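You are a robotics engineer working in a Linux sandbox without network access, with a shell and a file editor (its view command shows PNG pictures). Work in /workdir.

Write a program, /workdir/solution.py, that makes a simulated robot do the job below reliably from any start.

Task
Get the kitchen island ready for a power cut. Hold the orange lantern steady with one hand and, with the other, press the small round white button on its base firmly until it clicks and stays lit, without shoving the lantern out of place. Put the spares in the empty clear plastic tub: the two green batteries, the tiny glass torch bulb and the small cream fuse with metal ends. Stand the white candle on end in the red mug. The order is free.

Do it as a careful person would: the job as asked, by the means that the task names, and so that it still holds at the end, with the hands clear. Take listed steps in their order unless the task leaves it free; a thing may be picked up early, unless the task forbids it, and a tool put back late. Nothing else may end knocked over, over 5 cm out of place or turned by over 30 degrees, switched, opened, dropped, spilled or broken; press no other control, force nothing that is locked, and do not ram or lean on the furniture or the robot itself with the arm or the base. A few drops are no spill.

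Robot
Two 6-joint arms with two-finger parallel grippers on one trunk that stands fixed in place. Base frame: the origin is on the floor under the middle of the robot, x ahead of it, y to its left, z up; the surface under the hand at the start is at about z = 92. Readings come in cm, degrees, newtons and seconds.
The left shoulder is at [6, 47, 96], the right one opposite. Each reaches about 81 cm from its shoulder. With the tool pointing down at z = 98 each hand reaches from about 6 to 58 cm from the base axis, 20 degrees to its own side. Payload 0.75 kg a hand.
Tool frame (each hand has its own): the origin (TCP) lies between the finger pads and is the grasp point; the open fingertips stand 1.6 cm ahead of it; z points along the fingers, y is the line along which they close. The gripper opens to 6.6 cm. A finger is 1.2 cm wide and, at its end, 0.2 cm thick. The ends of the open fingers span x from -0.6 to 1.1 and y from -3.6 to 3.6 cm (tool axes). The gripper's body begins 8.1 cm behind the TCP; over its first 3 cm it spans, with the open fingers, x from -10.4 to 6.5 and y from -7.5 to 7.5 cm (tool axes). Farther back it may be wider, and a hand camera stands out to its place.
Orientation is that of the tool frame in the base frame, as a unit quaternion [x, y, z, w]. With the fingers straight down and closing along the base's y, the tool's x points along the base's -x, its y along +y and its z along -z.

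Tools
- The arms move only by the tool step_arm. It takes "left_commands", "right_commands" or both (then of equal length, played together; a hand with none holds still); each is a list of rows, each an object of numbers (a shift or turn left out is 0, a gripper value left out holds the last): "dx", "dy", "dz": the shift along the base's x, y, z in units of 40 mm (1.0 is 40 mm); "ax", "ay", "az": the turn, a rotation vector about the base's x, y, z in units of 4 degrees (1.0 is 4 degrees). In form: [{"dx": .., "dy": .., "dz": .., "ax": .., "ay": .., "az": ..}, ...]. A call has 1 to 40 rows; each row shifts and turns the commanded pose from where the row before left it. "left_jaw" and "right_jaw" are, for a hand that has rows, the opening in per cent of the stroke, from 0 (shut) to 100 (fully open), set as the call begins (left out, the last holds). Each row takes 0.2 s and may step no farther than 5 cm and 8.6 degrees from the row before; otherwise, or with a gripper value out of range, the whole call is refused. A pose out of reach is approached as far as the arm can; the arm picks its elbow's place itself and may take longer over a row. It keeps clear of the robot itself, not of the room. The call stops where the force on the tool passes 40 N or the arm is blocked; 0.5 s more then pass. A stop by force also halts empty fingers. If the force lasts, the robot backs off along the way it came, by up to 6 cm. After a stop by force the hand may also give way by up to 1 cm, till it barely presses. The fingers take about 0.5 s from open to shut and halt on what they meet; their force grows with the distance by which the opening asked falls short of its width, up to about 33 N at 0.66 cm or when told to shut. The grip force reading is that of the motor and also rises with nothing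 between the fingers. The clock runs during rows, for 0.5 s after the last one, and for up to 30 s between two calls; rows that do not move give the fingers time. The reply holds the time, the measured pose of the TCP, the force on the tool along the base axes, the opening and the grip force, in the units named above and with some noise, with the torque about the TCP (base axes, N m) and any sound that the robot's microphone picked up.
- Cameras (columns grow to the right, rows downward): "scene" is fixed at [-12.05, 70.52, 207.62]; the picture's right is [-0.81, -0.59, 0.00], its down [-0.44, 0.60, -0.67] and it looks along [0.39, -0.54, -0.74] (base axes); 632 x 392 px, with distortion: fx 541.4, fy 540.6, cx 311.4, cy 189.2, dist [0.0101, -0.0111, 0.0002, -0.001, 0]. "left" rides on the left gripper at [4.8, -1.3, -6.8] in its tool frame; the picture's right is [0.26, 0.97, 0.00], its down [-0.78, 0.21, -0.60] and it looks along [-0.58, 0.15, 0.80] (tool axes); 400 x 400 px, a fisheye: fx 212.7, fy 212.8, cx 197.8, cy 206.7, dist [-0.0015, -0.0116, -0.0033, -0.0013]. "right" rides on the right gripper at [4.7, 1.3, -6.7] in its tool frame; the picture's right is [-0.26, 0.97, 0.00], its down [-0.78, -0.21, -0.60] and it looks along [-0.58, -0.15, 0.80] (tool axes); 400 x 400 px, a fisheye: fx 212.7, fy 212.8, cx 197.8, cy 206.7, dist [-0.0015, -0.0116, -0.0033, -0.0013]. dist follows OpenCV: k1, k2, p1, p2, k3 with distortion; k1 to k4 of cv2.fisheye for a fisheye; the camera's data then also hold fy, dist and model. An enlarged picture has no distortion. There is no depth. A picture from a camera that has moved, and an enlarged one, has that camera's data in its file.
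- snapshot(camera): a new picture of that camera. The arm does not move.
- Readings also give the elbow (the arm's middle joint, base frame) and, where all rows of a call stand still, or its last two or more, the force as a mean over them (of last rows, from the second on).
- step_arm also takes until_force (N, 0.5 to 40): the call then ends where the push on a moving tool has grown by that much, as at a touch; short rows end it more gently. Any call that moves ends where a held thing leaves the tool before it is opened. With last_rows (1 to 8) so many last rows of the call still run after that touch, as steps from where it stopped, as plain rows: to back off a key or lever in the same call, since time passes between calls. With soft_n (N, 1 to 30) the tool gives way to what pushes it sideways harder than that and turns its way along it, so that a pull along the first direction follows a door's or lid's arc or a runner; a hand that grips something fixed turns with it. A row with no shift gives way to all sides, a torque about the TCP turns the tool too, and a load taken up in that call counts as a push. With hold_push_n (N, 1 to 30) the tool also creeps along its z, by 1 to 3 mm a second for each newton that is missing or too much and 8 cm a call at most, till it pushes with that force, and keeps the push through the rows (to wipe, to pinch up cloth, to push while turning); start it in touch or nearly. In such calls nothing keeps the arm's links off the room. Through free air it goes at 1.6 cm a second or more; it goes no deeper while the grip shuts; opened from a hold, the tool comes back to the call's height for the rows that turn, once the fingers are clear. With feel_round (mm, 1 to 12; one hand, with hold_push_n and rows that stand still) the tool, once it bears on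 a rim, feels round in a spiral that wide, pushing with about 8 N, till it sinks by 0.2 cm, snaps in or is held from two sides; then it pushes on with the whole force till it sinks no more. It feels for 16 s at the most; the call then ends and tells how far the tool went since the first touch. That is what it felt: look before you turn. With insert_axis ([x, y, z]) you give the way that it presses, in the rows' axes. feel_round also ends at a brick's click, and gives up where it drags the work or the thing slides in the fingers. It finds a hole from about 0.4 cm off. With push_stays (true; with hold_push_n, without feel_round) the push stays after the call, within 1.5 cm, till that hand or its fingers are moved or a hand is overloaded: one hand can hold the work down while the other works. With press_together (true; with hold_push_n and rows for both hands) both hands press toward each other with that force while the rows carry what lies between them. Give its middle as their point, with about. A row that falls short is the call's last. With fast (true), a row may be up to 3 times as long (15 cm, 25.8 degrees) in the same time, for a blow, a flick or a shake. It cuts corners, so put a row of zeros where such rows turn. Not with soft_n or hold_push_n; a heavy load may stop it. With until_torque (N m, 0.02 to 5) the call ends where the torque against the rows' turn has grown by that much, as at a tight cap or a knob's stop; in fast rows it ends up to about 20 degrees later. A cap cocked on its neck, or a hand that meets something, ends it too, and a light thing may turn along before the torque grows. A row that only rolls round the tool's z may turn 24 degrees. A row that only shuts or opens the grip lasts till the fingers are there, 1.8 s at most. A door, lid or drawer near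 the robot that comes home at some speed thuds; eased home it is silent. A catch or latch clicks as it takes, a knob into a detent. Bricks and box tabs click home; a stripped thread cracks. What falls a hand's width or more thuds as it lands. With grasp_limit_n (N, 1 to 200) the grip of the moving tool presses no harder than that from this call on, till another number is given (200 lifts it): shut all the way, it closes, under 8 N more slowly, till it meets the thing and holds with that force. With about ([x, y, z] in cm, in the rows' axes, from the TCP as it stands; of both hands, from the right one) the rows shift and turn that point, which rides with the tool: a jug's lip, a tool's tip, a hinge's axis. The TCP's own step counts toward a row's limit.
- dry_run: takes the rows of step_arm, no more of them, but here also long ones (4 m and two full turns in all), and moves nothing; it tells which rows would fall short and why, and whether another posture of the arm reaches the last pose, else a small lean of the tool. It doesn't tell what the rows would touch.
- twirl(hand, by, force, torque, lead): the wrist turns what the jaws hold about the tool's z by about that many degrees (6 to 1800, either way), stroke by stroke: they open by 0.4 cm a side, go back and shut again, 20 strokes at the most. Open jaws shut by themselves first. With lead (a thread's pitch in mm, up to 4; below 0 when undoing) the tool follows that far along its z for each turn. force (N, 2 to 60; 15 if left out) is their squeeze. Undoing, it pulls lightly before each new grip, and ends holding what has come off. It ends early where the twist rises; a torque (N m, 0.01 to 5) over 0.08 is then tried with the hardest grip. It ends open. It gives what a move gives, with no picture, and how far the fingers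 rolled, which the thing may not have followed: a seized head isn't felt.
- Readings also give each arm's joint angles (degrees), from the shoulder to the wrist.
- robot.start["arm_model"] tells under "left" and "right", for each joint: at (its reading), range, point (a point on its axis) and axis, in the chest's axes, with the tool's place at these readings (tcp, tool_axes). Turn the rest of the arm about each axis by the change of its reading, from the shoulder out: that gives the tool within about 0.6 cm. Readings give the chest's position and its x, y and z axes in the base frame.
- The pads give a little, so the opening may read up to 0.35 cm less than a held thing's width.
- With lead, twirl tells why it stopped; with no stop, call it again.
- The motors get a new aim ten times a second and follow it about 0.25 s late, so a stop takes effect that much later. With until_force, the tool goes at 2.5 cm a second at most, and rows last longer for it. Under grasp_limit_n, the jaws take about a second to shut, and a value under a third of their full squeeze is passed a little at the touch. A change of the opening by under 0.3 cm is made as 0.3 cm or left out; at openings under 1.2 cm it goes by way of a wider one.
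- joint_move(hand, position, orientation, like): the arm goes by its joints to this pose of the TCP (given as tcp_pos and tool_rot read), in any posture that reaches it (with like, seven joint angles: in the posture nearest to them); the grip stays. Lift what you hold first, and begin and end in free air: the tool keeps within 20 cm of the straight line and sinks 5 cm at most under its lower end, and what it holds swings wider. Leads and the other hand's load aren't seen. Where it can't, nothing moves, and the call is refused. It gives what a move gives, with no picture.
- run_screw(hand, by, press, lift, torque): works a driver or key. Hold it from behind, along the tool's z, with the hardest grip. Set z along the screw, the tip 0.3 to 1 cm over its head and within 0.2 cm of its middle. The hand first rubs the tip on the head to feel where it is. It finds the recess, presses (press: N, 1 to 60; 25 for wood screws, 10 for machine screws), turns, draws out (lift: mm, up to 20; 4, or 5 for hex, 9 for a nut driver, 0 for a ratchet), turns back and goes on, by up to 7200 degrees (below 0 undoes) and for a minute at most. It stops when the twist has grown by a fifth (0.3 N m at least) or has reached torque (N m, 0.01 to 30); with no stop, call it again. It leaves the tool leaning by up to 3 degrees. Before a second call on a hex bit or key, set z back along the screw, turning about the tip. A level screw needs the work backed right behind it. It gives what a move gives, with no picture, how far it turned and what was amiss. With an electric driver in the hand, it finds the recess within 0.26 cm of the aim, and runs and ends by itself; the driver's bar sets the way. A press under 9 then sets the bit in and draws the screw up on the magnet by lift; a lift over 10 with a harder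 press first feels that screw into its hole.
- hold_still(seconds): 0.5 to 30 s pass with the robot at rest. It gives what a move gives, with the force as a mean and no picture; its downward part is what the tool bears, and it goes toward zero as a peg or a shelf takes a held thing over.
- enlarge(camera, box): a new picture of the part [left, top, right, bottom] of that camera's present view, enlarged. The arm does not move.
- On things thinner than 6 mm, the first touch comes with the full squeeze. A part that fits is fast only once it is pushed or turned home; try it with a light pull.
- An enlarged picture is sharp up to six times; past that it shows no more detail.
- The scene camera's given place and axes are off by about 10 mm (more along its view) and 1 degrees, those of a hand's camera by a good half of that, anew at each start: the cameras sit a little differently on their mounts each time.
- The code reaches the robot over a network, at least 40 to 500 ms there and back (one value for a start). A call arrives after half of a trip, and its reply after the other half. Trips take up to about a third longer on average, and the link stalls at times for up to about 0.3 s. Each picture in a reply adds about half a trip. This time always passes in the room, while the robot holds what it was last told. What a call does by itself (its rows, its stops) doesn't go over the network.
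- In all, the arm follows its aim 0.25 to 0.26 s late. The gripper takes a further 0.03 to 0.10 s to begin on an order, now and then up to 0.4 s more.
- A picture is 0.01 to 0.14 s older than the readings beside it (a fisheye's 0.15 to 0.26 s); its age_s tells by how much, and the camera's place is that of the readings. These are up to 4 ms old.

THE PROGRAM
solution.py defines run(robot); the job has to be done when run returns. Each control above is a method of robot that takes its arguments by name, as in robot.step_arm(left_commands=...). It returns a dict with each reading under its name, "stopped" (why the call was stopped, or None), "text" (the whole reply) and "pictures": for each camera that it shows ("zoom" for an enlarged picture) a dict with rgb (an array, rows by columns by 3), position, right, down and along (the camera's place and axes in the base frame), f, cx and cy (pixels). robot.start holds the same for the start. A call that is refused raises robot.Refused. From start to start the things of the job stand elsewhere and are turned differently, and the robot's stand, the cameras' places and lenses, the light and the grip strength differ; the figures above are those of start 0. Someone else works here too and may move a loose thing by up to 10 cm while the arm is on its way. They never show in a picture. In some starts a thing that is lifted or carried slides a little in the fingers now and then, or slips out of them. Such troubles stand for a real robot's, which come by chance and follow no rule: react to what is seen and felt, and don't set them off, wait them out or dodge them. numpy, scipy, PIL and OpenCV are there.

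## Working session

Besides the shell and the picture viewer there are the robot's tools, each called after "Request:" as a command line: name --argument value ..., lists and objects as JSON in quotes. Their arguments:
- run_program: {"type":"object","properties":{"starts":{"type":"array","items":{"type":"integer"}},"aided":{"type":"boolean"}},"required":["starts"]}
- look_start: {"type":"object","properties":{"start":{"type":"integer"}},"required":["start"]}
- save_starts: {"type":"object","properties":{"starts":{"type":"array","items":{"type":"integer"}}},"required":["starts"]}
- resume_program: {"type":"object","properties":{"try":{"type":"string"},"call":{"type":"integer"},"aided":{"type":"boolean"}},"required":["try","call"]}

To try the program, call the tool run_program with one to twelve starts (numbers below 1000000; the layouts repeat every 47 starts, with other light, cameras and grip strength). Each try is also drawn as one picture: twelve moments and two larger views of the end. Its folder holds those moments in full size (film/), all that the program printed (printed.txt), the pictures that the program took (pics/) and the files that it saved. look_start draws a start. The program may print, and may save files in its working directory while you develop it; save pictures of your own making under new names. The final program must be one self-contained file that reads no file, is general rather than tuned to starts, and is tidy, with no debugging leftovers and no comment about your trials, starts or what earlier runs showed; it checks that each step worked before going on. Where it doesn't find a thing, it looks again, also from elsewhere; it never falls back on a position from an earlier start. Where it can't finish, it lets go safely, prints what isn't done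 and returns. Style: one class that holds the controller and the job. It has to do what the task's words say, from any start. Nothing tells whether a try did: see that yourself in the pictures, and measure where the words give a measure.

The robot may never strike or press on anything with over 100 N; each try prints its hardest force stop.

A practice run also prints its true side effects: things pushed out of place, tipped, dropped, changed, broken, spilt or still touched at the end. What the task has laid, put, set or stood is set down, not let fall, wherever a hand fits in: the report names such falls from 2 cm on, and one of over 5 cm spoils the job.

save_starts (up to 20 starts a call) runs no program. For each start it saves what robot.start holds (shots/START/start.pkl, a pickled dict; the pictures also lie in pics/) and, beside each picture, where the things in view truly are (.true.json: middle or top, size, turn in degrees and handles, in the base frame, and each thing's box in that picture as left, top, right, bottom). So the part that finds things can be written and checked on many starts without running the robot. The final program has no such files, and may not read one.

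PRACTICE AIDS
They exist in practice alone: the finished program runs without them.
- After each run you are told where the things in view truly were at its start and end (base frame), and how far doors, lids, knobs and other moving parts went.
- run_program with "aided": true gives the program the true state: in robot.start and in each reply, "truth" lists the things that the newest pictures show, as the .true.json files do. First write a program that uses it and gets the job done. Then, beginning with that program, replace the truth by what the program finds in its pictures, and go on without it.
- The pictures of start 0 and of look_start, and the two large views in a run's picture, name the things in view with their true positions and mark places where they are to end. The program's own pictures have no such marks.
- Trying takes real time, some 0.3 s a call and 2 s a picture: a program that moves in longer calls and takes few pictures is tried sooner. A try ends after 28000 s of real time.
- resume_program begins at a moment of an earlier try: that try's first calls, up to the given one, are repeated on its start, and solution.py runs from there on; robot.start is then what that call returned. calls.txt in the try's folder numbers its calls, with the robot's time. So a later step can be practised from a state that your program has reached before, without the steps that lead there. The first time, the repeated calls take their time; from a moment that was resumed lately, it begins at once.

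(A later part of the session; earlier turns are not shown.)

```bash
cd /workdir; md5sum solution.py dev/job.py; ls runs/058_start20049 runs/058_start20049/film; ls runs/058_start20049/pics | grep png | tr '\n' ' '; sed -n 1,175p runs/058_start20049/calls.txt | awk '{printf "%s:%s:%s ", $1,$2,substr($4,1,4)}'
```

```text
b40cd1933192b7cb7295a322b0e547ce  solution.py
b40cd1933192b7cb7295a322b0e547ce  dev/job.py
runs/058_start20049:
calls.txt
film
film.png
pics
printed.txt
solution.py

runs/058_start20049/film:
00_0s.png
01_77s.png
02_131s.png
03_248s.png
04_402s.png
05_459s.png
06_550s.png
07_650s.png
08_661s.png
09_697s.png
10_701s.png
11_714s.png
000_left.png 000_right.png 000_scene.png 004_zoom.png 005_zoom.png 006_zoom.png 007_zoom.png 008_zoom.png 009_zoom.png 011_left.png 014_left.png 016_left.png 024_right.png 027_right.png 029_right.png 036_zoom.png 039_scene.png 043_left.png 047_left.png 055_left.png 056_zoom.png 070_left.png 073_zoom.png 075_scene.png 078_left.png 080_left.png 091_left.png 092_zoom.png 104_left.png 107_zoom.png 109_scene.png 112_left.png 116_left.png 124_left.png 125_zoom.png 140_left.png 143_zoom.png 145_scene.png 148_left.png 151_left.png 160_left.png 161_zoom.png 179_left.png 182_zoom.png 184_scene.png 185_zoom.png 187_left.png 189_zoom.png 190_zoom.png 191_zoom.png 192_zoom.png 193_zoom.png 194_zoom.png 196_right.png 200_left.png 203_right.png 205_right.png 209_left.png 212_left.png 216_scene.png 217_zoom.png 219_left.png 221_zoom.png 222_zoom.png 223_zoom.png 224_zoom.png 225_zoom.png 226_zoom.png 228_right.png 232_left.png 235_right.png 237_right.png 241_left.png 244_left.png 247_scene.png 248_zoom.png 250_left.png 252_zoom.png 253_zoom.png 254_zoom.png 255_zoom.png 256_zoom.png 257_zoom.png 259_right.png 262_left.png 266_right.png 268_right.png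 271_left.png 275_right.png 278_left.png 281_scene.png 283_scene.png 285_scene.png 287_scene.png 289_scene.png 291_scene.png 293_scene.png 295_scene.png 297_right.png 298_zoom.png 300_right.png 301_zoom.png 304_right.png 306_right.png 313_right.png 315_right.png 316_right.png 317_zoom.png 332_right.png 334_zoom.png 336_scene.png 337_zoom.png 340_zoom.png 341_right.png 358_zoom.png 361_zoom.png 362_right.png 372_left.png 389_scene.png 390_zoom.png 393_zoom.png 394_right.png 402_left.png 406_left.png 426_scene.png 428_scene.png 430_scene.png 432_scene.png 434_scene.png 436_scene.png 438_scene.png 440_scene.png 442_scene.png 444_scene.png 446_scene.png 448_scene.png 449_zoom.png 451_zoom.png 452_right.png 464_zoom.png 466_scene.png 468_scene.png 470_scene.png 472_scene.png 474_right.png 476_zoom.png 478_scene.png 1:1.8:step 2:5.7:step 3:5.8:enla 4:5.8:enla 5:6.0:enla 6:6.0:enla 7:6.2:enla 8:6.2:enla 9:10.2:step 10:10.2:snap 11:12.8:step 12:12.8:snap 13:15.6:step 14:15.6:snap 15:17.7:step 16:19.9:step 17:22.0:step 18:25.6:step 19:28.4:step 20:28.4:snap 21:30.9:step 22:31.0:snap 23:33.6:step 24:33.7:snap 25:35.8:step 26:38.0:step 27:40.2:step 28:43.4:step 29:58.0:enla 30:60.3:hold 31:60.3:snap 32:65.7:step 33:69.8:step 34:69.8:snap 35:71.8:step 36:72.8:step 37:72.8:snap 38:74.7:step 39:77.1:step 40:78.6:step 41:80.2:step 42:84.5:step 43:84.5:snap 44:85.0:enla 45:86.3:step 46:87.8:step 47:89.4:step 48:90.4:step 49:91.3:step 50:92.3:step 51:93.3:step 52:94.6:step 53:96.2:step 54:97.7:step 55:99.2:step 56:99.2:snap 57:104.2:step 58:104.3:enla 59:106.2:hold 60:106.3:snap 61:113.8:step 62:113.9:snap 63:115.8:step 64:115.8:snap 65:117.7:step 66:118.6:step 67:119.6:step 68:120.6:step 69:123.3:step 70:124.9:step 71:126.4:step 72:130.7:step 73:130.8:snap 74:131.2:enla 75:132.3:step 76:133.8:step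 77:135.2:step 78:136.2:step 79:137.1:step 80:138.1:step 81:139.4:step 82:141.0:step 83:142.6:step 84:144.2:step 85:144.2:snap 86:149.6:step 87:149.7:enla 88:151.9:hold 89:151.9:snap 90:154.7:step 91:158.4:step 92:158.5:snap 93:160.4:step 94:161.4:step 95:161.4:snap 96:163.3:step 97:164.7:step 98:166.2:step 99:167.8:step 100:168.8:step 101:173.6:step 102:173.7:snap 103:174.2:enla 104:175.8:step 105:176.8:step 106:178.3:step 107:179.9:step 108:181.1:step 109:182.0:step 110:183.0:step 111:184.0:step 112:185.3:step 113:186.9:step 114:188.4:step 115:189.8:step 116:191.6:step 117:191.7:snap 118:196.6:step 119:196.7:enla 120:199.1:hold 121:199.2:snap 122:201.6:step 123:205.3:step 124:205.3:snap 125:207.2:step 126:208.2:step 127:208.2:snap 128:209.8:step 129:210.8:step 130:212.2:step 131:213.7:step 132:215.3:step 133:216.2:step 134:220.4:step 135:220.4:snap 136:220.8:enla 137:222.1:step 138:223.7:step 139:225.4:step 140:226.4:step 141:227.3:step 142:228.3:step 143:229.3:step 144:230.2:step 145:231.2:step 146:232.2:step 147:233.5:step 148:235.1:step 149:236.7:step 150:237.8:step 151:243.3:step 152:243.3:snap 153:248.2:step 154:248.3:enla 155:249.9:hold 156:250.0:snap 157:250.4:enla 158:253.6:step 159:253.7:snap 160:256.8:step 161:256.8:enla 162:256.9:enla 163:257.0:enla 164:257.1:enla 165:257.2:enla 166:257.3:enla 167:262.0:step 168:262.0:snap 169:266.5:step 170:268.8:step 171:268.8:snap 172:271.9:step 173:274.4:step 174:274.4:snap 175:277.3:step 
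```

View /workdir/runs/058_start20049/film.png

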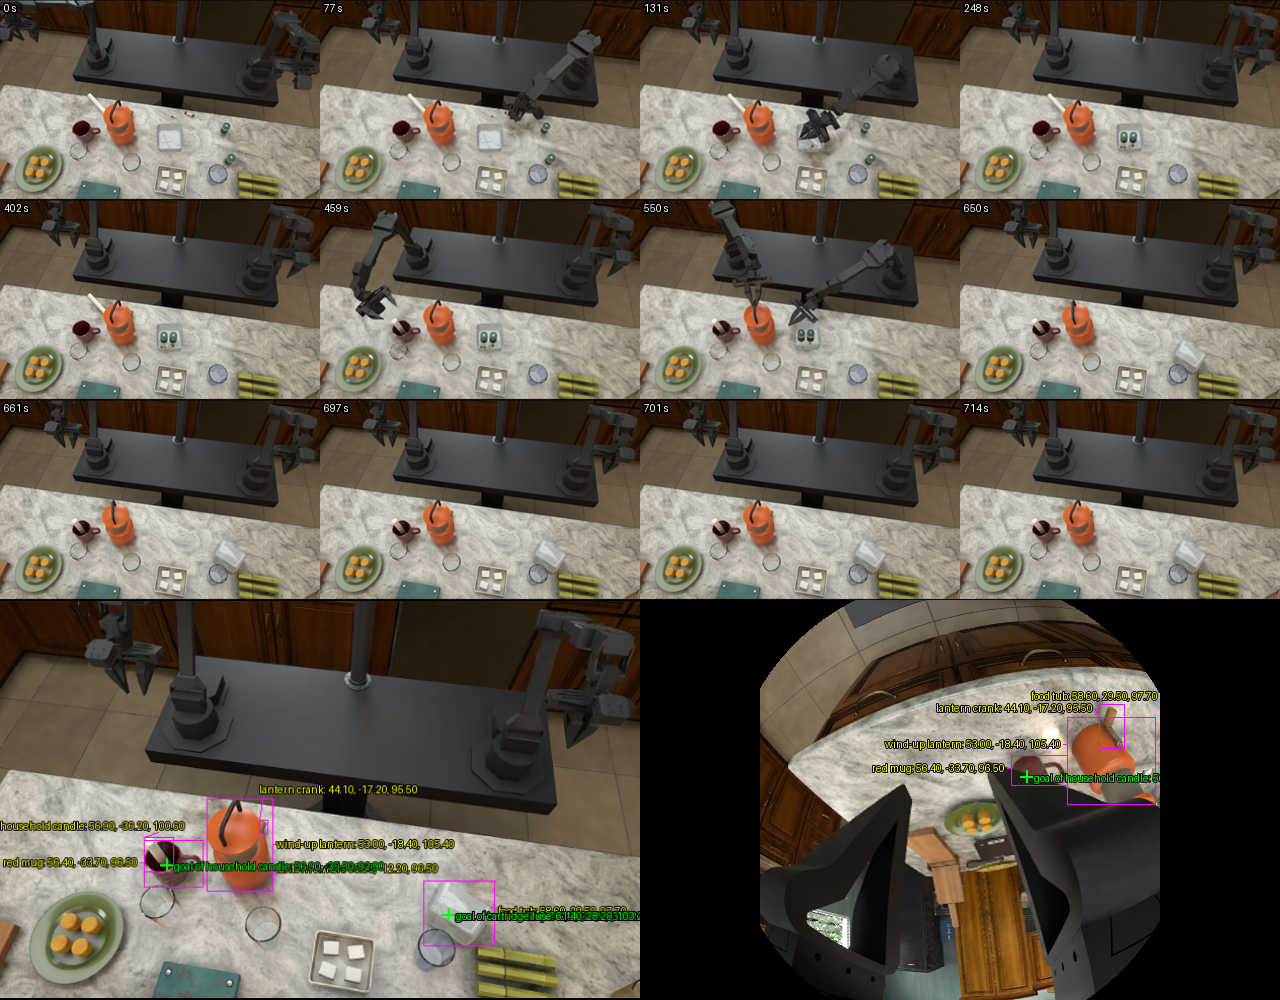

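```bash
cd /workdir; cat src/50_see.py src/60_track.py; cat dev/pp.py; python3 dev/pp.py 058_start20049 140 143 160 161 179 182 185 187
```

```text
    # -- seeing

    def mask_arms(self, view, own=None):
        """Marks the robot's arms as hiding the room, then takes the view's colour balance."""
        for arm in self.arms:
            q = self.joints(arm)
            load = arm.held.spheres if arm.held else np.zeros((0, 4))
            centres, radii = arm_spheres(arm, q, arm.opening, load)
            if arm is own:
                tcp, tool = self.pose(arm)
                for side in (-1, 1):
                    paint(view.seen, project(view, tcp + finger_outline(side, arm.opening) @ tool.T), 0)
                first = len(radii) - len(load)
                centres, radii = np.vstack([centres[:8], centres[first:]]), np.r_[radii[:8], radii[first:]]
            for centre, radius in zip(centres, radii + 0.6 * (arm is not own)):
                if unit(centre - view.position) @ view.axes[:, 2] > 0.3:
                    paint(view.seen, project(view, ring(centre, centre - view.position, 1.15 * radius, 12)), 0)
        if view.model == "fisheye":
            rows, cols = np.indices(view.seen.shape)
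            off_centre = np.hypot(cols - view.centre[0], rows - view.centre[1])
            view.seen[(off_centre > view.focal[0]) | (rows > view.centre[1] + 0.58 * view.focal[1])] = 0
        view.seen = grow(view.seen, -2)
        view.white = worktop_colour(view)
        return view

    def scene_picture(self, picture):
        return moved(make_view(picture), self.scene_error)

    def scene_view(self, points, detail=0.09):
        """One view of some points, joined from enlargements that resolve detail cm."""
        whole = self.scene_picture(self.robot.start["pictures"]["scene"])
        size = np.array(whole.rgb.shape[1::-1])
        zoom = np.clip(np.median(length(points - whole.position)) / whole.focal[0] / detail, 1.2, 5.8)
        pixels = np.clip(project(whole, points.reshape(-1, 3)), 0, size - 1)
        pixels = pixels[((pixels > 0) & (pixels < size - 1)).all(1)]
        if not len(pixels):
            return None
        tile, low, high = size / zoom, pixels.min(0) - 2, pixels.max(0) + 2
        tiles = []
        for top in spaced(low[1], high[1], tile[1]):
            row = pixels[(pixels[:, 1] >= top) & (pixels[:, 1] <= top + tile[1]), 0]
            for left in spaced(row.min() - 2, row.max() + 2, tile[0]) if len(row) else ():
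                corner = np.clip([left, top], 0, size - tile)
                box = np.round(np.r_[corner, corner + tile]).astype(int).tolist()
                tiles.append(self.scene_picture(self.call("enlarge", camera="scene", box=box)["pictures"]["zoom"]))
        return self.mask_arms(tiles[0] if len(tiles) == 1 else mosaic(tiles, whole))

    def hand_picture(self, arm, picture):
        """A hand camera's picture, placed where the camera is thought to be."""
        view = make_view(picture)
        view.read_axes, read_tool = view.axes, view.axes @ arm.lens_axes.T
        view.motors = self.read_joints(arm, (view.position - read_tool @ arm.lens, read_tool))
        tcp, tool = self.pose(arm, view.motors + arm.offsets)
        view.position, view.axes = tcp + tool @ (arm.lens + arm.lens_error), tool @ arm.lens_axes
        view.arm, view.points = arm, None
        return self.mask_arms(view, arm)

    def magnified(self, view, point, radius):
        """An enlargement round a point of the view that a hand camera has just taken."""
        half = np.clip(radius * view.focal[0] / length(point - view.position), 34, 150)
        middle = np.clip(project(view, point), half, view.rgb.shape[0] - half)
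        box = np.round(np.r_[middle - half, middle + half]).astype(int).tolist()
        zoom = make_view(self.call("enlarge", camera=view.arm.name, box=box)["pictures"]["zoom"])
        zoom.position, zoom.axes = view.position, view.axes @ view.read_axes.T @ zoom.axes
        return self.mask_arms(zoom, view.arm)

    def tool_of(self, view):
        """The tool's pose, from the pose of its camera."""
        tool = view.axes @ view.arm.lens_axes.T
        return view.position - tool @ (view.arm.lens + view.arm.lens_error), tool

    def learn_pose(self, view):
        """Refits an arm's joint offsets to all its registered views, and keeps what the newest leaves over."""
        arm = view.arm
        arm.fixes.append((view.motors, *self.tool_of(view)))
        motors, tcps, tools = (np.array(part) for part in zip(*arm.fixes))

        def misfit(offsets):
            tcp, tool = forward(arm, motors + offsets)
            return np.hstack([tcps - tcp, turn_between(tool, tools)])

        arm.offsets = least_squares(lambda x: np.r_[(misfit(x) / POSE_SPREAD).ravel(), x / JOINT_SPREAD],
                                    arm.offsets, loss="soft_l1").x
        arm.slip = misfit(arm.offsets)[-1]

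    def extend_chart(self, view):
        """Adds what a view shows of the grain where the chart has none yet."""
        found = grain(view)
        if found is not None:
            window, points, _, pattern, _ = found
            slope = 2.2 if view.model is None else 1.2
            steep = length((points - view.position)[..., :2]) < slope * (view.position[2] - TOP)
            blank = (self.chart[window] == 0) & (points[..., 0] > self.edge + 0.6)
            self.chart[window] = np.where(blank & steep, pattern, self.chart[window])

    def glance(self, arm):
        return self.hand_picture(arm, self.call("snapshot", camera=arm.name)["pictures"][arm.name])

    def snap(self, arm):
        """Takes a hand picture and, where the chart allows, corrects the hand's pose by it."""
        view = self.glance(arm)
        fixed = register(self.chart, view, 1.0 if len(arm.fixes) > 2 else 2.5)
        if fixed is None:
            return view
        self.learn_pose(fixed)
        if fixed.position[2] > TOP + 14:
            self.extend_chart(fixed)
        return fixed

    def vantage(self, arm, point, distance, toward=-UP, slant=30, without=()):
        """A posture from which the hand camera sees a point well, looking roughly along toward, or None."""
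        count = 2500
        rays = unit(toward + self.random.normal(0, np.radians(slant) / 1.5, (count, 3)))
        beside_fingers = unit(arm.lens_axes @ [0, -0.42, 1])
        tools = frame(rays, self.random.normal(size=(count, 3))) @ frame(beside_fingers, [0, 1.0, 0]).T
        lenses = point - rays * distance * self.random.uniform(0.9, 1.25, (count, 1))
        q, ease = self.postures(arm, lenses - tools @ arm.lens, tools)
        cost = length(rays - toward) * 60 / slant + effort(self.joints(arm), q) + 0.1 * np.maximum(12 - ease, 0)
        sights = np.linspace(point - 2.5 * rays, lenses, 25, axis=1)
        order = np.argsort(cost)
        order = order[((ease > 2) & (clearance(sights, 0, self.standing(without)) > 0.7))[order]][:700]
        order = order[self.gap(arm, q[order], self.solids(arm)) > 3] if len(order) else order
        return q[order[0]] if len(order) else None

    def look_at(self, arm, point, distance, **options):
        """Brings a hand camera to see a point and takes a picture, or gives None."""
        for _ in range(2):
            posture = self.vantage(arm, point, distance, **options)
            path = None if posture is None else self.route(arm, posture)
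            if path is not None:
                self.travel(arm, posture, path)
                return self.snap(arm)
        return None

    def look_from_afar(self, arm, point, without=()):
        """A picture of a point and all round it from about the side of an arm's shoulder, or None."""
        self.park(self.other(arm))
        toward = unit(point - arm.shoulder + self.random.normal(0, 25, 3) - 90 * UP)
        return self.look_at(arm, point, 27, toward=toward, without=without)

    # -- the first survey

    def survey(self):
        """Charts the worktop, calibrates the cameras and finds the things."""
        glimpses = [self.hand_picture(arm, self.robot.start["pictures"][arm.name]) for arm in self.arms]
        for arm in self.arms:
            folded = self.rest_posture(arm)
            self.drive(arm, [np.r_[self.joints(arm)[0], folded[1:]], folded])
        scene = self.scene_view(plane_grid(WORK_LOW, (WORK_HIGH - WORK_LOW).astype(int) // 2 + 1, cell=2))
        self.edge = front_edge(scene)
        self.extend_chart(scene)
        self.things = list(filter(None, [self.detect("lantern", [scene])]))
        views = [register(self.chart, view, 3.0) for view in glimpses]
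        for arm, glimpse, first in zip(self.arms, glimpses, views[:]):
            if first is not None:
                self.learn_pose(first)
            own = [glimpse]
            for inward, aside in ((18, 42), (17, 22), (9, 6)):
                spot = at_height([self.edge + inward, aside * np.sign(arm.shoulder[1])], 0)
                own.append(self.look_at(arm, spot, 30))
            self.calibrate_friction(arm)
            self.park(arm)
            own = [view for view in own if view is not None]
            self.calibrate_lens(arm, own)
            views += own[1:]
        self.take_stock(self.calibrate_scene(scene, [view for view in views if view and view.points is not None]))
        if self.known("lantern"):
            self.see_lantern()

    def calibrate_lens(self, arm, views):
        """Finds where the hand camera truly sits on its hand."""
        for _ in range(3):
            error = camera_offset([posed(view, arm.lens, arm.lens_axes) for view in views], arm.opening)
            if error is not None:
                arm.lens_error = error
                return
            spot = at_height([self.edge + 8, arm.shoulder[1] * self.random.uniform(0.7, 1.1)], 0)
            views = list(filter(None, views + [self.look_at(arm, spot, 18)]))
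        raise Setback(f"the {arm.name} camera does not show the fingertips")

    def calibrate_scene(self, scene, views):
        """Fits the scene camera's pose to the hand views, redraws the chart and gives all views anew."""
        picks = [np.linspace(0, len(view.points) - 1, 40).astype(int) for view in views]

        def placed(values):
            camera, result = moved(scene, values[:6]), []
            for i, view in enumerate(views):
                arm, first = view.arm, 6 + 6 * (view.arm is self.arms[1])
                tcp, tool = forward(arm, view.motors + values[first:first + 6])
                rays = (view.points[picks[i]] - scene.position) @ scene.axes @ camera.axes.T
                lens = posed(view, tcp + tool @ (arm.lens + arm.lens_error), tool @ arm.lens_axes)
                result.append((moved(lens, values[18 + 6 * i:24 + 6 * i]),
                               camera.position + rays * (TOP - camera.position[2]) / rays[:, 2:]))
            return result

        spread = np.r_[np.ones(6), JOINT_SPREAD, JOINT_SPREAD, np.tile(POSE_SPREAD, len(views))]

        def misfit(values):
            errors = [project(view, points) - view.pixels[pick] for (view, points), pick in zip(placed(values), picks)]
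            return np.r_[np.ravel(errors) / 0.7, values / spread]

        start = np.r_[np.zeros(6), self.arms[0].offsets, self.arms[1].offsets, np.zeros(6 * len(views))]
        values = least_squares(misfit, start, method="lm", x_scale=spread, max_nfev=12 * len(start)).x
        self.scene_error = values[:6]
        scene, views = moved(scene, values[:6]), [view for view, _ in placed(values)]
        self.chart[:], self.edge = 0, front_edge(scene)
        for arm in self.arms:
            arm.fixes = []
        for view in [scene] + views:
            self.extend_chart(view)
        for view in views:
            self.learn_pose(view)
        return [scene] + views

    # -- keeping track of the things

    def known(self, kind):
        """The first thing of a kind that is known and not yet where it belongs, or None."""
        return next((thing for thing in self.things if thing.kind.endswith(kind) and not thing.home), None)

    def missing(self, kind):
        """Whether a thing of a kind is neither known to stand somewhere nor in a hand."""
        things = self.things + [arm.held.thing for arm in self.arms if arm.held]
        return sum(thing.kind.endswith(kind) for thing in things) < (2 if kind == "battery" else 1)

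    def contents(self, kind):
        """The things that have been put in the tub or the mug."""
        return [thing for thing in self.things if thing.home and container_for(thing) == kind]

    def unhidden(self, views, without=(), point=None):
        """Views in which the known things, or those in front of a point, count as unseen."""
        return [hiding(view, [thing for thing in self.besides(without) if point is None or thing.kind == "battery"
                              or length(thing.centre - view.position) < length(point - view.position) + 3])
                for view in views]

    def detect(self, kind, views, point=None, reach=13.0, without=(), enough=None):
        """Finds a thing of a kind, besides the known ones, near a point or anywhere. Gives None if there is none."""
        deepest = self.edge + FREE_DEPTH + (0 if kind == "tub" else 5)      # the glasses at the back look like a tub
        low, high = np.array([self.edge - 1, WORK_LOW[1]]), np.array([deepest, WORK_HIGH[1]])
        if point is not None:
            low, high = np.maximum(low, point[:2] - reach), np.minimum(high, point[:2] + reach)
        taken = [cylinder(*on(thing, part[:2]), part[2])
                 for thing in self.besides(without) for part in SHAPES[thing.kind]]
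        if not views or (high - low).min() < 1:
            return None
        views = self.unhidden(views, without)
        thing = likeliest(kind, views, low, high, lambda at: clearance(at[..., None, :], 0, taken) > 0.4, self.random)
        if thing is None or thing.score < (enough or ENOUGH[kind]):
            return None
        evidence = {"lantern": facing_evidence, "lying battery": band_evidence}.get(kind)
        if evidence and evidence(thing, views) < 0:
            thing.yaw = wrap(thing.yaw + 180)
        return thing

    def sight(self, kind, views, point, **options):
        """Like detect, but finds a battery whether it stands or lies."""
        shapes = ("battery", "lying battery") if kind.endswith("battery") else (kind,)
        found = [self.detect(shape, views, point, **options) for shape in shapes]
        views = self.unhidden(views, options.get("without", ()))
        return max(filter(None, found), default=None,
                   key=lambda thing: agreement(thing, views) + 0.1 * (thing.kind == "battery"))

    def take_stock(self, views):
        """Finds all things in the views of the survey."""
        self.things = []
        for kind in ("lantern", "mug", "battery", "battery", "tub", "candle", "fuse", "bulb"):
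            self.things += filter(None, [self.detect(kind, views)])

    def review(self, view=None):
        """Notes where a tall thing has been moved to, by a view or a new one of the scene camera."""
        view = view or self.mask_arms(self.scene_picture(self.call("snapshot", camera="scene")["pictures"]["scene"]))
        for thing in self.things:
            if thing.kind in ("lantern", "mug", "battery") and not thing.home:
                if settle(thing, [view], 0.5, self.random).score < 0.6 * ENOUGH[thing.kind]:
                    found = self.detect(thing.kind, [view], thing.centre, without=[thing])
                    if found and found.score > 1.25 * ENOUGH[thing.kind] and length(found.centre - thing.centre) > 2.5:
                        thing.centre, thing.yaw = found.centre, found.yaw

    def search(self, kind):
        """Looks for a thing that is missing: where it was last seen, and then ever more widely."""
        last, views = self.last_seen.get(kind), []
        spots = [] if last is None else [last] * 2
        spots += [at_height([self.edge + self.random.uniform(8, 22), y], 0) for y in (20, -5, 42, -30, -50, 8, -18, 30)]
        for count, spot in enumerate(spots):
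            near = last if count < 2 else None
            for arm in sorted(self.arms, key=lambda arm: length(arm.shoulder - spot))[:1 + (count == 1)]:
                views += filter(None, [self.look_from_afar(arm, spot)])
            if count in (0, 2):
                self.park(arm)
                corner, size = (WORK_LOW, WORK_HIGH - WORK_LOW) if near is None else (near[:2] - 13, np.full(2, 26))
                views += filter(None, [self.scene_view(plane_grid(corner, size.astype(int) // 2 + 1, cell=2))])
            thing = self.sight(kind, views, near)
            if thing:
                thing.credit = 2 * (last is not None and length(thing.centre - last) < 1.5)
                for content in self.contents(kind):
                    content.centre = content.centre + thing.centre - last
                self.things.append(thing)
                return
        self.vain_searches.append(kind)

    def obtain(self, kind):
        """A thing of a kind that is yet to be dealt with. It is searched for if none is known."""
        if not self.known(kind) and self.vain_searches.count(kind) < 3:
            self.search(kind)
        if not self.known(kind):
            raise Setback(f"no {kind} is to be seen")
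        return self.known(kind)

    def find_obstacles(self):
        """Searches for the missing ones of the things that a hand could knock against."""
        for kind in TALL:
            while self.missing(kind) and kind not in self.vain_searches:
                self.search(kind)

    def forget(self, thing):
        self.things, self.last_seen[thing.kind.split()[-1]] = self.besides([thing]), thing.centre

    def confirm(self, thing, views):
        """Corrects a thing's pose by close views. It is a setback if they do not show it there."""
        inside = self.contents("tub") if thing.kind == "tub" else []
        views = self.unhidden(filter(None, views), [thing] + inside, thing.centre)
        found = settle(thing, views, 0.7, self.random, both_ends=len(views) > 1)
        if found.score > 0.8 * ENOUGH[thing.kind] and length(found.centre - thing.centre) < 2.5:
            thing.centre, thing.yaw = found.centre, found.yaw
        elif thing.credit:
            thing.credit -= 1
        else:
            self.forget(thing)
            raise Setback(f"the {thing.kind} does not show where it was")

    def overview(self, thing):
        """An enlargement of a thing from the scene camera."""
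        reach, height = size_of(thing.kind)[1] + 3, max(part[3][2] for part in LOOKS[thing.kind]) + 2
        corners = [[x, y, z] for x in (-reach, reach) for y in (-reach, reach) for z in (0, height)]
        return self.scene_view(thing.centre + corners, detail=0.13)

    def look_at_end(self, candle, side):
        """A view of one end of the candle from somewhere above, and an enlargement of that end."""
        tip = on(candle, [8 * side, 0, 1.05])
        arm = min(self.arms, key=lambda arm: length(arm.shoulder - tip))
        self.park(self.other(arm))
        view = self.look_at(arm, tip, 15, toward=unit(self.random.normal(-UP, 0.2)), slant=20, without=[candle])
        if view is None:
            raise Setback("the candle's end cannot be seen")
        self.confirm(candle, [view])
        return view, self.magnified(view, on(candle, [8 * side, 0, 1.05]), 2.8)

    def find_wick(self, candle):
        """Looks at both ends of the candle until the wick shows, and makes the candle's x axis point to it."""
        clarity = np.zeros(2)
        for _ in range(4):
            views, ends = zip(*[self.look_at_end(candle, side) for side in (1, -1)])
            self.confirm(candle, views)
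            clarity += [wick_contrast(end, on(candle, [8 * side, 0, 1.05]), side * heading(candle.yaw))
                        for end, side in zip(ends, (1, -1))]
            if clarity.max() > 0.08 + 2 * clarity.min():
                break
        candle.yaw = wrap(candle.yaw + 180 * (clarity[1] > clarity[0]))
import sys,glob,numpy as np,cv2
ims=[]
for a in sys.argv[1:]:
    if '_' in a: run=a; continue
    f=glob.glob(f'/workdir/runs/{run}/pics/{int(a):03d}_*.png')[0]; p=cv2.imread(f); s=400/max(p.shape[:2]); p=cv2.resize(p,None,fx=s,fy=s,interpolation=cv2.INTER_AREA)
    q=np.zeros((400,400,3),np.uint8); q[:p.shape[0],:p.shape[1]]=p[:400,:400]; ims.append(cv2.putText(q,run[-2:]+':'+a,(2,16),0,0.6,(0,255,0),2))
c=min(4,len(ims))
while len(ims)%c: ims.append(np.zeros((400,400,3),np.uint8))
cv2.imwrite('/tmp/a.png',np.vstack([np.hstack(ims[i:i+c]) for i in range(0,len(ims),c)]))
```

```bash
cd /workdir; cat src/30_things.py src/35_find.py
```

```text
# ------------------------------------------------------------------ things

# Each kind of thing as cylinders (from, to, radius) in its own frame, whose origin is on the worktop.
SHAPES = {
    "lantern": [((0, 0, 0), (0, 0, 11.2), 6.0), ((0, 0, 19.4), (0, 0, 20.6), 5.4), ((0, 0, 11), (0, 0, 21.3), 4.4),
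                ((0, 0, 21), (0, 0, 22.1), 2.2), ((-4.6, 0, BAR), (4.6, 0, BAR), 0.55),
                ((-4.1, 0, 21), (-4.1, 0, BAR), 0.55), ((4.1, 0, 21), (4.1, 0, BAR), 0.55),
                ((7, 0, 2), (7, 0, 8.5), 0.9), ((7.4, 0, 2.6), (10.9, 0, 2.6), 1.05)],
    "mug": [((0, 0, 0), (0, 0, 9), 3.9), ((5.6, 0, 1.5), (5.6, 0, 8.2), 2.2)],
    "tub": [((0, 0, 0), (0, 0, TUB_HEIGHT), TUB_STRAIGHT + TUB_CORNER)],
    "battery": [((0, 0, 0), (0, 0, 6), 1.7)],
    "lying battery": [((-3, 0, 1.7), (3, 0, 1.7), 1.7)],
    "fuse": [((-2.5, 0, 0.7), (2.5, 0, 0.7), 0.7)],
    "bulb": [((-1.4, 0, 0.6), (1.4, 0, 0.6), 0.6)],
    "candle": [((-8, 0, 1.05), (8, 0, 1.05), 1.05)],
    "standing candle": [((0, 0, 0), (0, 0, 17.5), 1.5)],
}

# How each kind is gripped: its width, the opening on the way to it and the force.
GRIPS = {"lantern": (1.0, 3.8, 200), "battery": (3.4, 5.6, 200), "lying battery": (3.4, 5.2, 200),
         "fuse": (1.4, 2.8, 20), "bulb": (1.1, 2.5, 7), "candle": (2.1, 3.6, 200)}

SMALL, TALL = ("fuse", "bulb"), ("lantern", "mug", "tub", "battery")


def make_thing(kind, centre, yaw=0.0, score=0.0):
    """A thing is home once it is where the job wants it. Its credit is how many poor close views are overlooked."""
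    return SimpleNamespace(kind=kind, centre=np.array(centre, float), yaw=float(yaw), score=score, home=False, credit=0)


def container_for(thing):
    return "mug" if thing.kind.endswith("candle") else "tub"


def worktop_before(arm):
    """The part of the worktop that an arm reaches easily, as a target for setting things down."""
    return make_thing("worktop", arm.shoulder)


def on(thing, points):
    """Points of a thing's own frame, in the base frame."""
    return thing.centre + np.asarray(points, float) @ about(2, thing.yaw).T


def tub_walls(tub):
    def distance(p):
        x, y, z = np.moveaxis((p - tub.centre) @ about(2, tub.yaw), -1, 0)
        side = box_distance(np.abs(x) - TUB_STRAIGHT, np.abs(y) - TUB_STRAIGHT) - TUB_CORNER + 0.05 * (TUB_HEIGHT - z)
        return box_distance(np.abs(side) - 0.15, z - TUB_HEIGHT)
    return distance


def thing_solids(thing):
    if thing.kind == "tub":
        return [tub_walls(thing)]
    return [cylinder(*on(thing, [start, end]), radius) for start, end, radius in SHAPES[thing.kind]]


def thing_spheres(kind):
    """Centres, in its own frame, and radii of spheres that fill a kind of thing."""
    centres, radii = [], []
    for start, end, radius in SHAPES[kind]:
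        start, end = np.array([start, end], float)
        inset = unit(end - start) * min(0.6 * radius, length(end - start) / 2)
        count = int(length(end - start) / radius / 1.5) + 1 + (length(end - start) > 2 * radius)
        centres += list(np.linspace(start + inset, end - inset, count))
        radii += [radius] * count
    return np.array(centres), np.array(radii)


def room_for(kind, origins, facings, solids):
    """The gap that a kind of thing leaves to some solids at each of some poses."""
    centres, radii = thing_spheres(kind)
    return clearance(origins[..., None, :] + centres @ np.swapaxes(facings, -1, -2), radii, solids)


def back_of_worktop(edge):
    """Where glasses and dishes stand, and the tall machines behind them, as one solid."""
    def distance(p):
        before, height = edge + FREE_DEPTH - p[..., 0], p[..., 2] - TOP
        return np.minimum(box_distance(before, height - 10), box_distance(before + 14, height - 45))
    return distance


def grasps(kind, random, count, lifting=True):
    """Random grasps in a thing's own frame: the TCPs, the tool's orientations and what each costs.

    A lantern that is not to be lifted may also be held by either upright of its handle.
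    """
    def drawn(limit):
        return random.uniform(-limit, limit, count)

    tools = DOWN @ about(2, 180 * random.integers(0, 2, count))
    if kind == "battery":
        tools, heights = about(2, drawn(180)) @ about(1, drawn(55)) @ tools, 5.0 + drawn(0.4)
        points, depths = heights[:, None] * UP, np.full(count, 1.0)
        costs = 1.5 * np.abs(tools[:, 2, 0]) + 2 * (heights - 4.6) ** 2
    elif kind == "lantern":
        tools = about(0, drawn(100)) @ about(1, drawn(75)) @ tools
        over_weight = 0.8 - 0.85 * tools[:, 0, 2]       # the crank's side is heavier, and the pads bear near their tips
        points = np.c_[over_weight, np.zeros(count), np.full(count, BAR)]
        side = random.integers(-1, 2, count) * (not lifting)
        points = np.where(side[:, None], np.c_[4.1 * side, np.zeros(count), BAR - 2.6 + drawn(0.3)], points)
        tools = about(1, 90 * side) @ tools
        depths, costs = np.full(count, 1.3), 1.5 * np.abs(tools[:, 2, 1]) + 1.5 * np.abs(side)
    else:
        radius, daring = SHAPES[kind][0][2], np.abs(drawn(1))
        askew = daring * drawn(32) * (kind in SMALL)        # the fingers turn a small thing square as they shut
        tools = about(2, askew) @ about(0, daring * drawn(36)) @ about(1, drawn(56)) @ tools
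        points = np.c_[(kind == "candle") * (4.5 + drawn(1.2)), np.zeros(count), np.full(count, radius)]
        lean, roll = np.abs(tools[:, 2, :2]).T
        depths = np.minimum((radius - 0.1 - (radius + 0.3) * roll - TIP_HALF_WIDTH * lean) / -tools[:, 2, 2], 1.2)
        costs = lean + 4 * roll + 60 * roll ** 2 + (askew / 9) ** 2
    return points + depths[:, None] * tools[..., 2] - tools @ TIP, tools, costs


def swivelled(grasp, changes):
    """The TCPs and orientations of a grasp once the thing has turned by an angle between the pads and shifted."""
    pads, tools = TIP - [0, 0, 0.9], grasp.tool @ about(1, changes[..., 0])
    return grasp.tcp + grasp.tool @ pads - tools @ pads + changes[..., 1:], tools


def presses(lantern, random, count):
    """Random poses of a shut hand with its tip on the button: the TCPs, the orientations and what each costs."""
    inward = heading(lantern.yaw + 90)
    tools = frame(inward + random.normal(0, 0.7, (count, 3)), random.normal(size=(count, 3)))
    push = inward @ tools
    tip_first = (push[:, 2] > 0.15 + np.abs(push[:, :2]) @ [0.36, 0.43]) & (tools[:, 2, 2] < 0)
    costs = 5 * (1 - push[:, 2]) + 6 * np.maximum(-push[:, 0], 0)
    return on(lantern, BUTTON) - touch_points(tools, inward), tools, np.where(tip_first, costs, np.inf)


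def touch_points(tools, way):
    """From the TCP to where a shut hand first touches what it moves toward."""
    leading = TIP + [TIP_HALF_WIDTH, 0.15, 0] * np.clip(2 * way @ tools, -1, 1)
    return np.einsum("...ij,...j", tools, leading)


# ---------------------------------------------------------- finding things

def ramp(value, low, high):
    return np.clip((value - low) / (high - low), 0, 1)


# How much a pixel has of each colour, from its log brightness, red/green and green/blue.
COLOURS = {
    "orange": lambda level, red, yellow: ramp(red, 0.22, 0.48) * ramp(yellow, 0.02, 0.25) * ramp(level, -1.9, -1.3),
    "red": lambda level, red, yellow: ramp(red, 0.15, 0.55) * ramp(yellow - 0.2 * red, 0.12, -0.08),
    "green": lambda level, red, yellow: ramp(red, -0.12, -0.4),
    "black": lambda level, red, yellow: ramp(level, -0.6, -1.5) * ramp(np.hypot(red, yellow), 0.7, 0.3),
    "brass": lambda level, red, yellow: (ramp(yellow - 0.4 * level, 0.15, 0.6)
                                         * ramp(red, 0.65, 0.45) * ramp(red, -0.25, -0.05)),
    "cream": lambda level, red, yellow: ramp(yellow, 0.0, 0.16) * ramp(level, -0.35, -0.05) * ramp(red, 0.35, 0.2),
    "white": lambda level, red, yellow: 3 * ramp(level, -0.15, 0.7) * ramp(np.hypot(red, yellow), 0.35, 0.2),
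    "pale": lambda level, red, yellow: ramp(red, 0.45, 0.22) * ramp(level, -1.5, -1.0),
    "wax": lambda level, red, yellow: ramp(red, 0.4, 0.2) * ramp(level, -1.1, -0.6) * ramp(yellow, -0.06, 0.0),
    "wood": lambda level, red, yellow: (ramp(red, 0.08, 0.22) * ramp(red, 0.55, 0.4)
                                        * ramp(yellow, 0.1, 0.27) * ramp(level, -1.3, -0.9)),
    "haze": lambda level, red, yellow: (2.5 * ramp(red + yellow, 0.08, -0.17)
                                        * ramp(np.hypot(red, yellow), 0.4, 0.25) * ramp(level, -0.9, -0.6)),
}

# How each kind looks, as cylinders (colour, weight, from, to, radius) in its own frame.
LOOKS = {
    "lantern": [("orange", 3, (0, 0, 19.4), (0, 0, 20.4), 5.3), ("orange", 3, (0, 0, 0.2), (0, 0, 10.6), 5.95),
                ("black", 1, (-3, 0, BAR), (3, 0, BAR), 0.5), ("black", 0.5, (-4.1, 0, 21), (-4.1, 0, 25.4), 0.5),
                ("black", 0.5, (4.1, 0, 21), (4.1, 0, 25.4), 0.5), ("wood", 0.7, (8.1, 0, 2.6), (10.9, 0, 2.6), 1.0),
                ("pale", 0.3, (7.2, 0, 3.6), (7.2, 0, 8), 0.5), ("pale", 0.7, (0, -6, 4.5), BUTTON, 0.95)],
    "mug": [("red", 4, (0, 0, 0.3), (0, 0, 9), 3.85), ("red", 0.5, (4.4, 0, 7.5), (6.8, 0, 7.5), 0.55),
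            ("red", 0.5, (7.2, 0, 3), (7.2, 0, 7), 0.5)],
    "tub": [("haze", 1, (0, 0, 0.3), (0, 0, TUB_HEIGHT), TUB_CORNER - 0.15)],
    "battery": [("green", 3, (0, 0, 0), (0, 0, 5.9), 1.68), ("white", 0.5, (0, 0, 5.9), (0, 0, 6.1), 0.45)],
    "lying battery": [("green", 1, (-2.95, 0, 1.7), (2.95, 0, 1.7), 1.68)],
    "fuse": [("brass", 1, (1.4, 0, 0.7), (2.5, 0, 0.7), 0.68), ("brass", 1, (-2.5, 0, 0.7), (-1.4, 0, 0.7), 0.68),
             ("cream", 1.5, (-1.4, 0, 0.7), (1.4, 0, 0.7), 0.7)],
    "bulb": [("brass", 1.5, (-1.4, 0, 0.45), (-0.2, 0, 0.45), 0.46), ("white", 1, (0, 0, 0.6), (1.15, 0, 0.6), 0.52)],
    "candle": [("white", 3, (-8, 0, 1.05), (8, 0, 1.05), 1.03), ("white", 1, (-8, 0, 1.05), (-6.5, 0, 1.05), 1.03),
               ("white", 1, (6.5, 0, 1.05), (8, 0, 1.05), 1.03)],
    "standing candle": [("wax", 1, (0, 0, 6.5), (0, 0, 9.5), 1.03)],
}
LOOKS["button"] = LOOKS["lantern"][-1:]

# The least likeness that counts as a find.
ENOUGH = {"lantern": 0.35, "mug": 0.28, "tub": 0.44, "battery": 0.35, "lying battery": 0.4, "fuse": 0.33,
          "bulb": 0.46, "candle": 0.55, "standing candle": 0.35, "button": 0.45}


def colour_map(view, colour):
    """Per pixel: how much it has of a colour, and whether it shows the room."""
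    if colour not in view.cues:
        view.cues[colour] = np.dstack([COLOURS[colour](*np.moveaxis(tones(view), -1, 0)), view.seen]).astype(np.float32)
    return view.cues[colour]


def silhouette(start, end, radius, eyes, straight=0.0, fine=1):
    """Points on a cylinder's outline as each eye sees it, the ways out of it there, and the lengths they stand for.

    With straight, the cylinder is widened to a box with round corners. With fine, there are more points.
    """
    axis, middle, size = unit(end - start), (start + end) / 2, length(end - start)
    along = ((eyes - middle) @ axis)[:, None, None]
    aside = (eyes - middle)[:, None] - along * axis
    front = unit(aside)
    side = np.cross(axis, front)
    half = np.arccos(np.minimum((radius + straight) / length(aside)[..., None], 1))
    arc = np.linspace(-1, 1, 12 * (fine + bool(straight)) + 1)[1::2, None]
    count = fine * int(np.clip(size / radius, 2, 6))
    pieces = []
    for sign in (-1, 1):
        faces = sign * along > size / 2
        span = np.where(faces, np.pi - half, half)
        angle = np.pi * faces + span * arc
        spokes = np.cos(angle) * front + np.sin(angle) * side
        pieces.append((sign * size / 2 * axis, spokes,
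                       np.cross(axis, spokes) * (radius + straight) * 2 * span / len(arc)))
        spokes = np.repeat(np.cos(half) * front + sign * np.sin(half) * side, count, axis=1)
        pieces.append((np.linspace(-size / 2, size / 2, 2 * count + 1)[1::2, None] * axis, spokes,
                       np.broadcast_to(axis * size / count * (half > 0), spokes.shape)))
    offsets = np.hstack([shift + radius * spokes + straight * np.clip(2 * spokes, -1, 1)
                         for shift, spokes, _ in pieces])
    across = np.cross(np.hstack([piece[2] for piece in pieces]), unit(middle + offsets - eyes[:, None]))
    return middle + offsets, unit(across) * np.sign(np.sum(across * offsets, axis=-1, keepdims=True)), length(across)


def contrast(view, part, origins, facings, slack, straight=0.0):
    """For poses of a part: its colour's contrast across its outline, and how much of that the view shows."""
    colour, _, start, end, radius = part
    eyes = np.einsum("ni,nij->nj", view.position - origins, facings)
    points, outward, lengths = silhouette(np.array(start, float), np.array(end, float), radius, eyes, straight)
    shares = lengths / (lengths.sum(1, keepdims=True) + 1e-9)
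    pixel = length(eyes - start)[:, None, None] / view.focal[0]
    step = np.minimum(np.maximum(slack, 1.5 * pixel), 0.8 * (radius + straight))
    inner, outer = (sample(colour_map(view, colour), project(view, origins[:, None] + ends @ facings.swapaxes(1, 2)))
                    for ends in (points - step * outward, points + np.maximum(step, slack) * outward))
    shown = shares * inner[..., 1] * outer[..., 1] * np.minimum(0.3 * (radius + straight) / pixel[..., 0], 1)
    return np.sum(shown * np.clip(inner[..., 0] - outer[..., 0], -1, 1), axis=1), shown.sum(1)


def likeness(kind, views, origins, facings, slack):
    """How well a kind of thing at some poses fits the views, from 0 to 1."""
    score = 0
    for part in LOOKS[kind]:
        fits, shown = np.array([contrast(view, part, origins, facings, slack, TUB_STRAIGHT * (kind == "tub"))
                                for view in views]).swapaxes(0, 1)
        trust = 0.3 + np.clip(fits / (shown + 0.05), 0, 1)
        score += part[1] * np.sum(trust * fits, axis=0) / np.maximum(np.sum(trust * shown, axis=0), 0.5)
    return score / sum(part[1] for part in LOOKS[kind])


def agreement(thing, views):
    """How well a thing's main part fits the view that it fits worst."""
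    fits, shown = np.hstack([contrast(view, LOOKS[thing.kind][0], thing.centre[None], about(2, [thing.yaw]), 0.3)
                             for view in views])
    return np.min((fits + 0.1) / (shown + 0.15))


def size_of(kind):
    """The radius of a kind's main part, and how far its parts stand out from its middle."""
    if kind == "tub":
        return TUB_STRAIGHT, TUB_STRAIGHT + TUB_CORNER
    return LOOKS[kind][0][4], max(length(np.array(end[:2], float)) for part in LOOKS[kind] for end in part[2:4]) + 0.5


def climb(score, spread, slack, finest, random):
    """Finds the small change that scores best, by drawing changes round the best ones so far."""
    change = np.zeros(len(spread))
    for share in (1, 0.75, 0.55, 0.4, 0.3, 0.2):
        changes = change + share * np.array(spread) * random.normal(size=(150, len(spread)))
        scores = score(changes, max(share * slack, finest))
        weights = np.exp(50 * (scores - scores.max()))
        change = weights @ changes / weights.sum()
    return change, float(score(change[None], 1.5 * finest)[0])


def settle(thing, views, spread, random, free_height=False, both_ends=True):
    """The thing at the pose nearby that fits the views best. The candle moves lengthwise only if both ends show."""
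    kind, (radius, extent) = thing.kind, size_of(thing.kind)
    middle = on(thing, LOOKS[kind][0][2:4]).mean(0)
    views = [view for view in views if unit(middle - view.position) @ view.axes[:, 2] > 0.3]
    if not views:
        return make_thing(kind, thing.centre, thing.yaw)
    turns = kind not in ("battery", "standing candle", "button")
    spreads = spread * np.array([3 * both_ends if kind == "candle" else 1, 1, free_height, turns * 57 / extent])

    def scores(changes, slack):
        origins, facings = on(thing, changes[:, :3]), about(2, thing.yaw + changes[:, 3])
        return likeness(kind, views, origins, facings, slack) - 0.01 * changes[:, 2] ** 2

    change, score = climb(scores, spreads, 0.6 * spread, min(0.2 * radius, 0.3), random)
    return make_thing(kind, on(thing, change[:3]), wrap(thing.yaw + change[3]), score)


def likeliest(kind, views, low, high, free, random):
    """The best fit of a kind of thing in a part of the worktop, or None; free tells which spots to try."""
    colour, _, start, end, _ = LOOKS[kind][0]
    radius, extent = size_of(kind)
    cell, core = min(0.7 * radius, 1.2), (np.array(start) + end) / 2
    spots = plane_grid(low, ((high - low) / cell).astype(int) + 1, core[2], cell)
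    values = np.array([sample(colour_map(view, colour), project(view, spots)) for view in views])
    amount = np.sum(values[..., 0] * values[..., 1], axis=0) / (values[..., 1].sum(0) + 0.5)
    strength = (blur(amount, 0.4 * radius / cell) - 0.8 * blur(amount, 2 * radius / cell))[free(spots)]
    yaws = np.linspace(0, 360, int(np.clip(4 * extent / cell, 1, 24)), endpoint=False)
    cores = spots[free(spots)][np.argsort(-strength)[:int(2500 * cell ** -1.5 / len(yaws))]]

    def turned(cores, yaws, slack):
        origins, yaws = (cores[:, None] - about(2, yaws) @ core).reshape(-1, 3), np.tile(yaws, len(cores))
        return origins, yaws, likeness(kind, views, origins, about(2, yaws), slack)

    found = []
    origins, yaws, scores = turned(cores, yaws, 0.8 * cell) if len(cores) else (None, None, np.zeros(1))
    while len(found) < 6 and scores.max() > 0.1:
        best = scores.argmax()
        thing = settle(make_thing(kind, origins[best], yaws[best]), views, 0.7 * cell, random)
        scores[length(origins - origins[best]) < 1.5 * radius + 0.3 * extent] = 0
        rivals = turned(on(thing, [core]), thing.yaw + np.arange(0, 360, 7.5), 0.5 * cell)
        best = rivals[2].argmax()
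        found += [thing, settle(make_thing(kind, rivals[0][best], rivals[1][best]), views, 0.3 * cell, random)]
    within = [thing for thing in found if np.all(np.abs(thing.centre[:2] - (low + high) / 2) < (high - low) / 2 + 1.5)]
    return max(within, key=lambda thing: thing.score, default=None)


def facing_evidence(lantern, views):
    """How surely the views show the lantern's crank and button on this side rather than the opposite one."""
    facings, evidence = about(2, lantern.yaw + np.array([0, 180])), np.zeros(2)
    for part in LOOKS["lantern"][-3:]:
        for view in views:
            fits, shown = contrast(view, part, np.array([lantern.centre] * 2), facings, 0.35)
            outward = facings @ unit(np.multiply(part[3], [1, 1, 0]))
            toward = unit(view.position - lantern.centre - facings @ part[3]) * outward
            evidence += part[1] * (fits - 0.35 * shown) * ramp(toward.sum(1), 0.1, 0.3)
    return evidence[0] - evidence[1]


def turn_shows(lantern, views):
    """Whether the views tell the lantern's turn from all others. A handle seen edge-on may leave it in doubt."""
    facings = about(2, lantern.yaw + np.r_[0, 15:166:3, -165:-14:3])
    scores = likeness("lantern", views, np.tile(lantern.centre, (len(facings), 1)), facings, 0.35)
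    return bool(scores[0] > max(scores[1:].max() + 0.04, ENOUGH["lantern"]) and facing_evidence(lantern, views) > 0.15)


def band_evidence(battery, views):
    """How surely the views show a lying battery's cream band, which marks its top, at this end of its x axis."""
    axis, evidence = heading(battery.yaw), 0.0
    spots = on(battery, [[x, 0, 1.7] for x in (-2.1, -1.5, 1.5, 2.1)])
    for view in views:
        side = np.cross(axis, np.cross(unit(view.position - battery.centre), axis))
        green, seen = sample(colour_map(view, "green"), project(view, spots + 1.7 * unit(side))).T
        evidence += green @ [1, 1, -1, -1] * seen.min() * length(side)
    return evidence


def hiding(view, things):
    """A view in which what some things cover counts as unseen."""
    seen = view.seen.copy()
    for thing in things:
        for start, end, radius in SHAPES[thing.kind]:
            ends = on(thing, [start, end])
            rims = np.vstack([ring(tip, ends[1] - ends[0], radius + 0.2) for tip in ends])
            if (unit(rims - view.position) @ view.axes[:, 2]).min() > 0:
                paint(seen, project(view, rims), 0)
    return SimpleNamespace(**{**vars(view), "seen": seen, "cues": {"tones": tones(view)}})


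def wick_contrast(view, tip, outward):
    """How clearly a view shows a short, thin line that stands out from a candle's end."""
    across = unit(np.cross(outward, tip - view.position))
    along, aside = np.arange(-0.8, 2.4, 0.04)[:, None, None], np.linspace(-0.45, 0.45, 31)[:, None]
    tone = sample(tones(view), project(view, tip + along * outward + aside * across)) * [1, 2, 3]
    tone = cv2.blur(tone, (1, 7))
    left, right = tone[:, 3:-3] - tone[:, :-6], tone[:, 3:-3] - tone[:, 6:]
    ridge = np.maximum(length(left + right) - length(left - right), 0)
    return max(np.max(ridge[first:first + 8].min(0) - ridge[first + 28:first + 42].mean(0)) for first in range(8, 36))


def candle_shift(view, later, grasp, random):
    """How the candle has turned and shifted in a grasp, by a view in the tool frame and one after a small move.

    Its wax is smooth and grey, and it stays still in the picture while the room moves.
    """
    foot, tip, radius = (np.array(part, float) for part in SHAPES["candle"][0])
    tone = blur(tones(view), 0.7)
    grey = ramp(length(tone[..., 1:]), 0.4, 0.2)
    smooth = ramp(np.sqrt(np.abs(cv2.cornerMinEigenVal(blur(np.exp(tone[..., 0]), 1.2), 5))), 0.007, 0.003)
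    change = np.subtract(*(np.log(blur(each.rgb, 1).mean(2) + 25) for each in (view, later)))
    stirred = ramp(blur(np.abs(change - np.median(change[view.seen > 0])), 1.2), 0.04, 0.1)
    layers = np.dstack([tone, grey * (1 - stirred), grey * smooth - stirred, view.seen])

    def scores(changes, slack):
        tcps, tools = swivelled(grasp, changes)
        eyes = tcps + tools @ view.position
        points, outward, lengths = silhouette(foot, tip, radius, eyes, fine=4)
        across = points + np.multiply.outer([-0.6, -slack, slack, 0.6], outward) - tcps[:, None]
        values = sample(layers, project(view, across @ tools))
        (deep, inner, outer, _), (calm, waxes, seen) = values[..., :3], np.moveaxis(values[..., 3:], -1, 0)
        edges = calm[0] * ramp(length(inner - outer) - length(inner - deep), 0, 0.2)
        fits = waxes[0] - 0.9 + seen[2] * (edges + 0.5 * seen[3] * (waxes[0] - waxes[3]))
        unlikely = 0.12 * ramp(np.abs(changes[:, 0]), 5, 10) + changes[:, 1:] ** 2 @ [0.04, 0.6, 0.6]
        through_hand = np.sum((foot - tcps) * tools[..., 2], axis=1) < -7
        return np.sum(fits * seen[0] * lengths / length(points - eyes[:, None]), axis=1) - unlikely - 9 * through_hand

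    grid = np.array([[angle, slide, 0, 0] for angle in range(-178, 179, 4) for slide in (-2, -1, 0, 1)], float)
    fits = []
    for first in [np.zeros(4)] + [sector[scores(sector, 0.25).argmax()] for sector in np.split(grid, 9)]:
        change, score = climb(lambda c, slack: scores(first + c, slack) / 2, [6, 0.5, 0.12, 0.15], 0.22, 0.07, random)
        fits.append((score, first + change))
    angle, slide = max(fits, key=lambda fit: fit[0])[1][:2]
    return np.array([angle, max(slide, 0), 0, 0])       # its weight can only draw it out foot first
```

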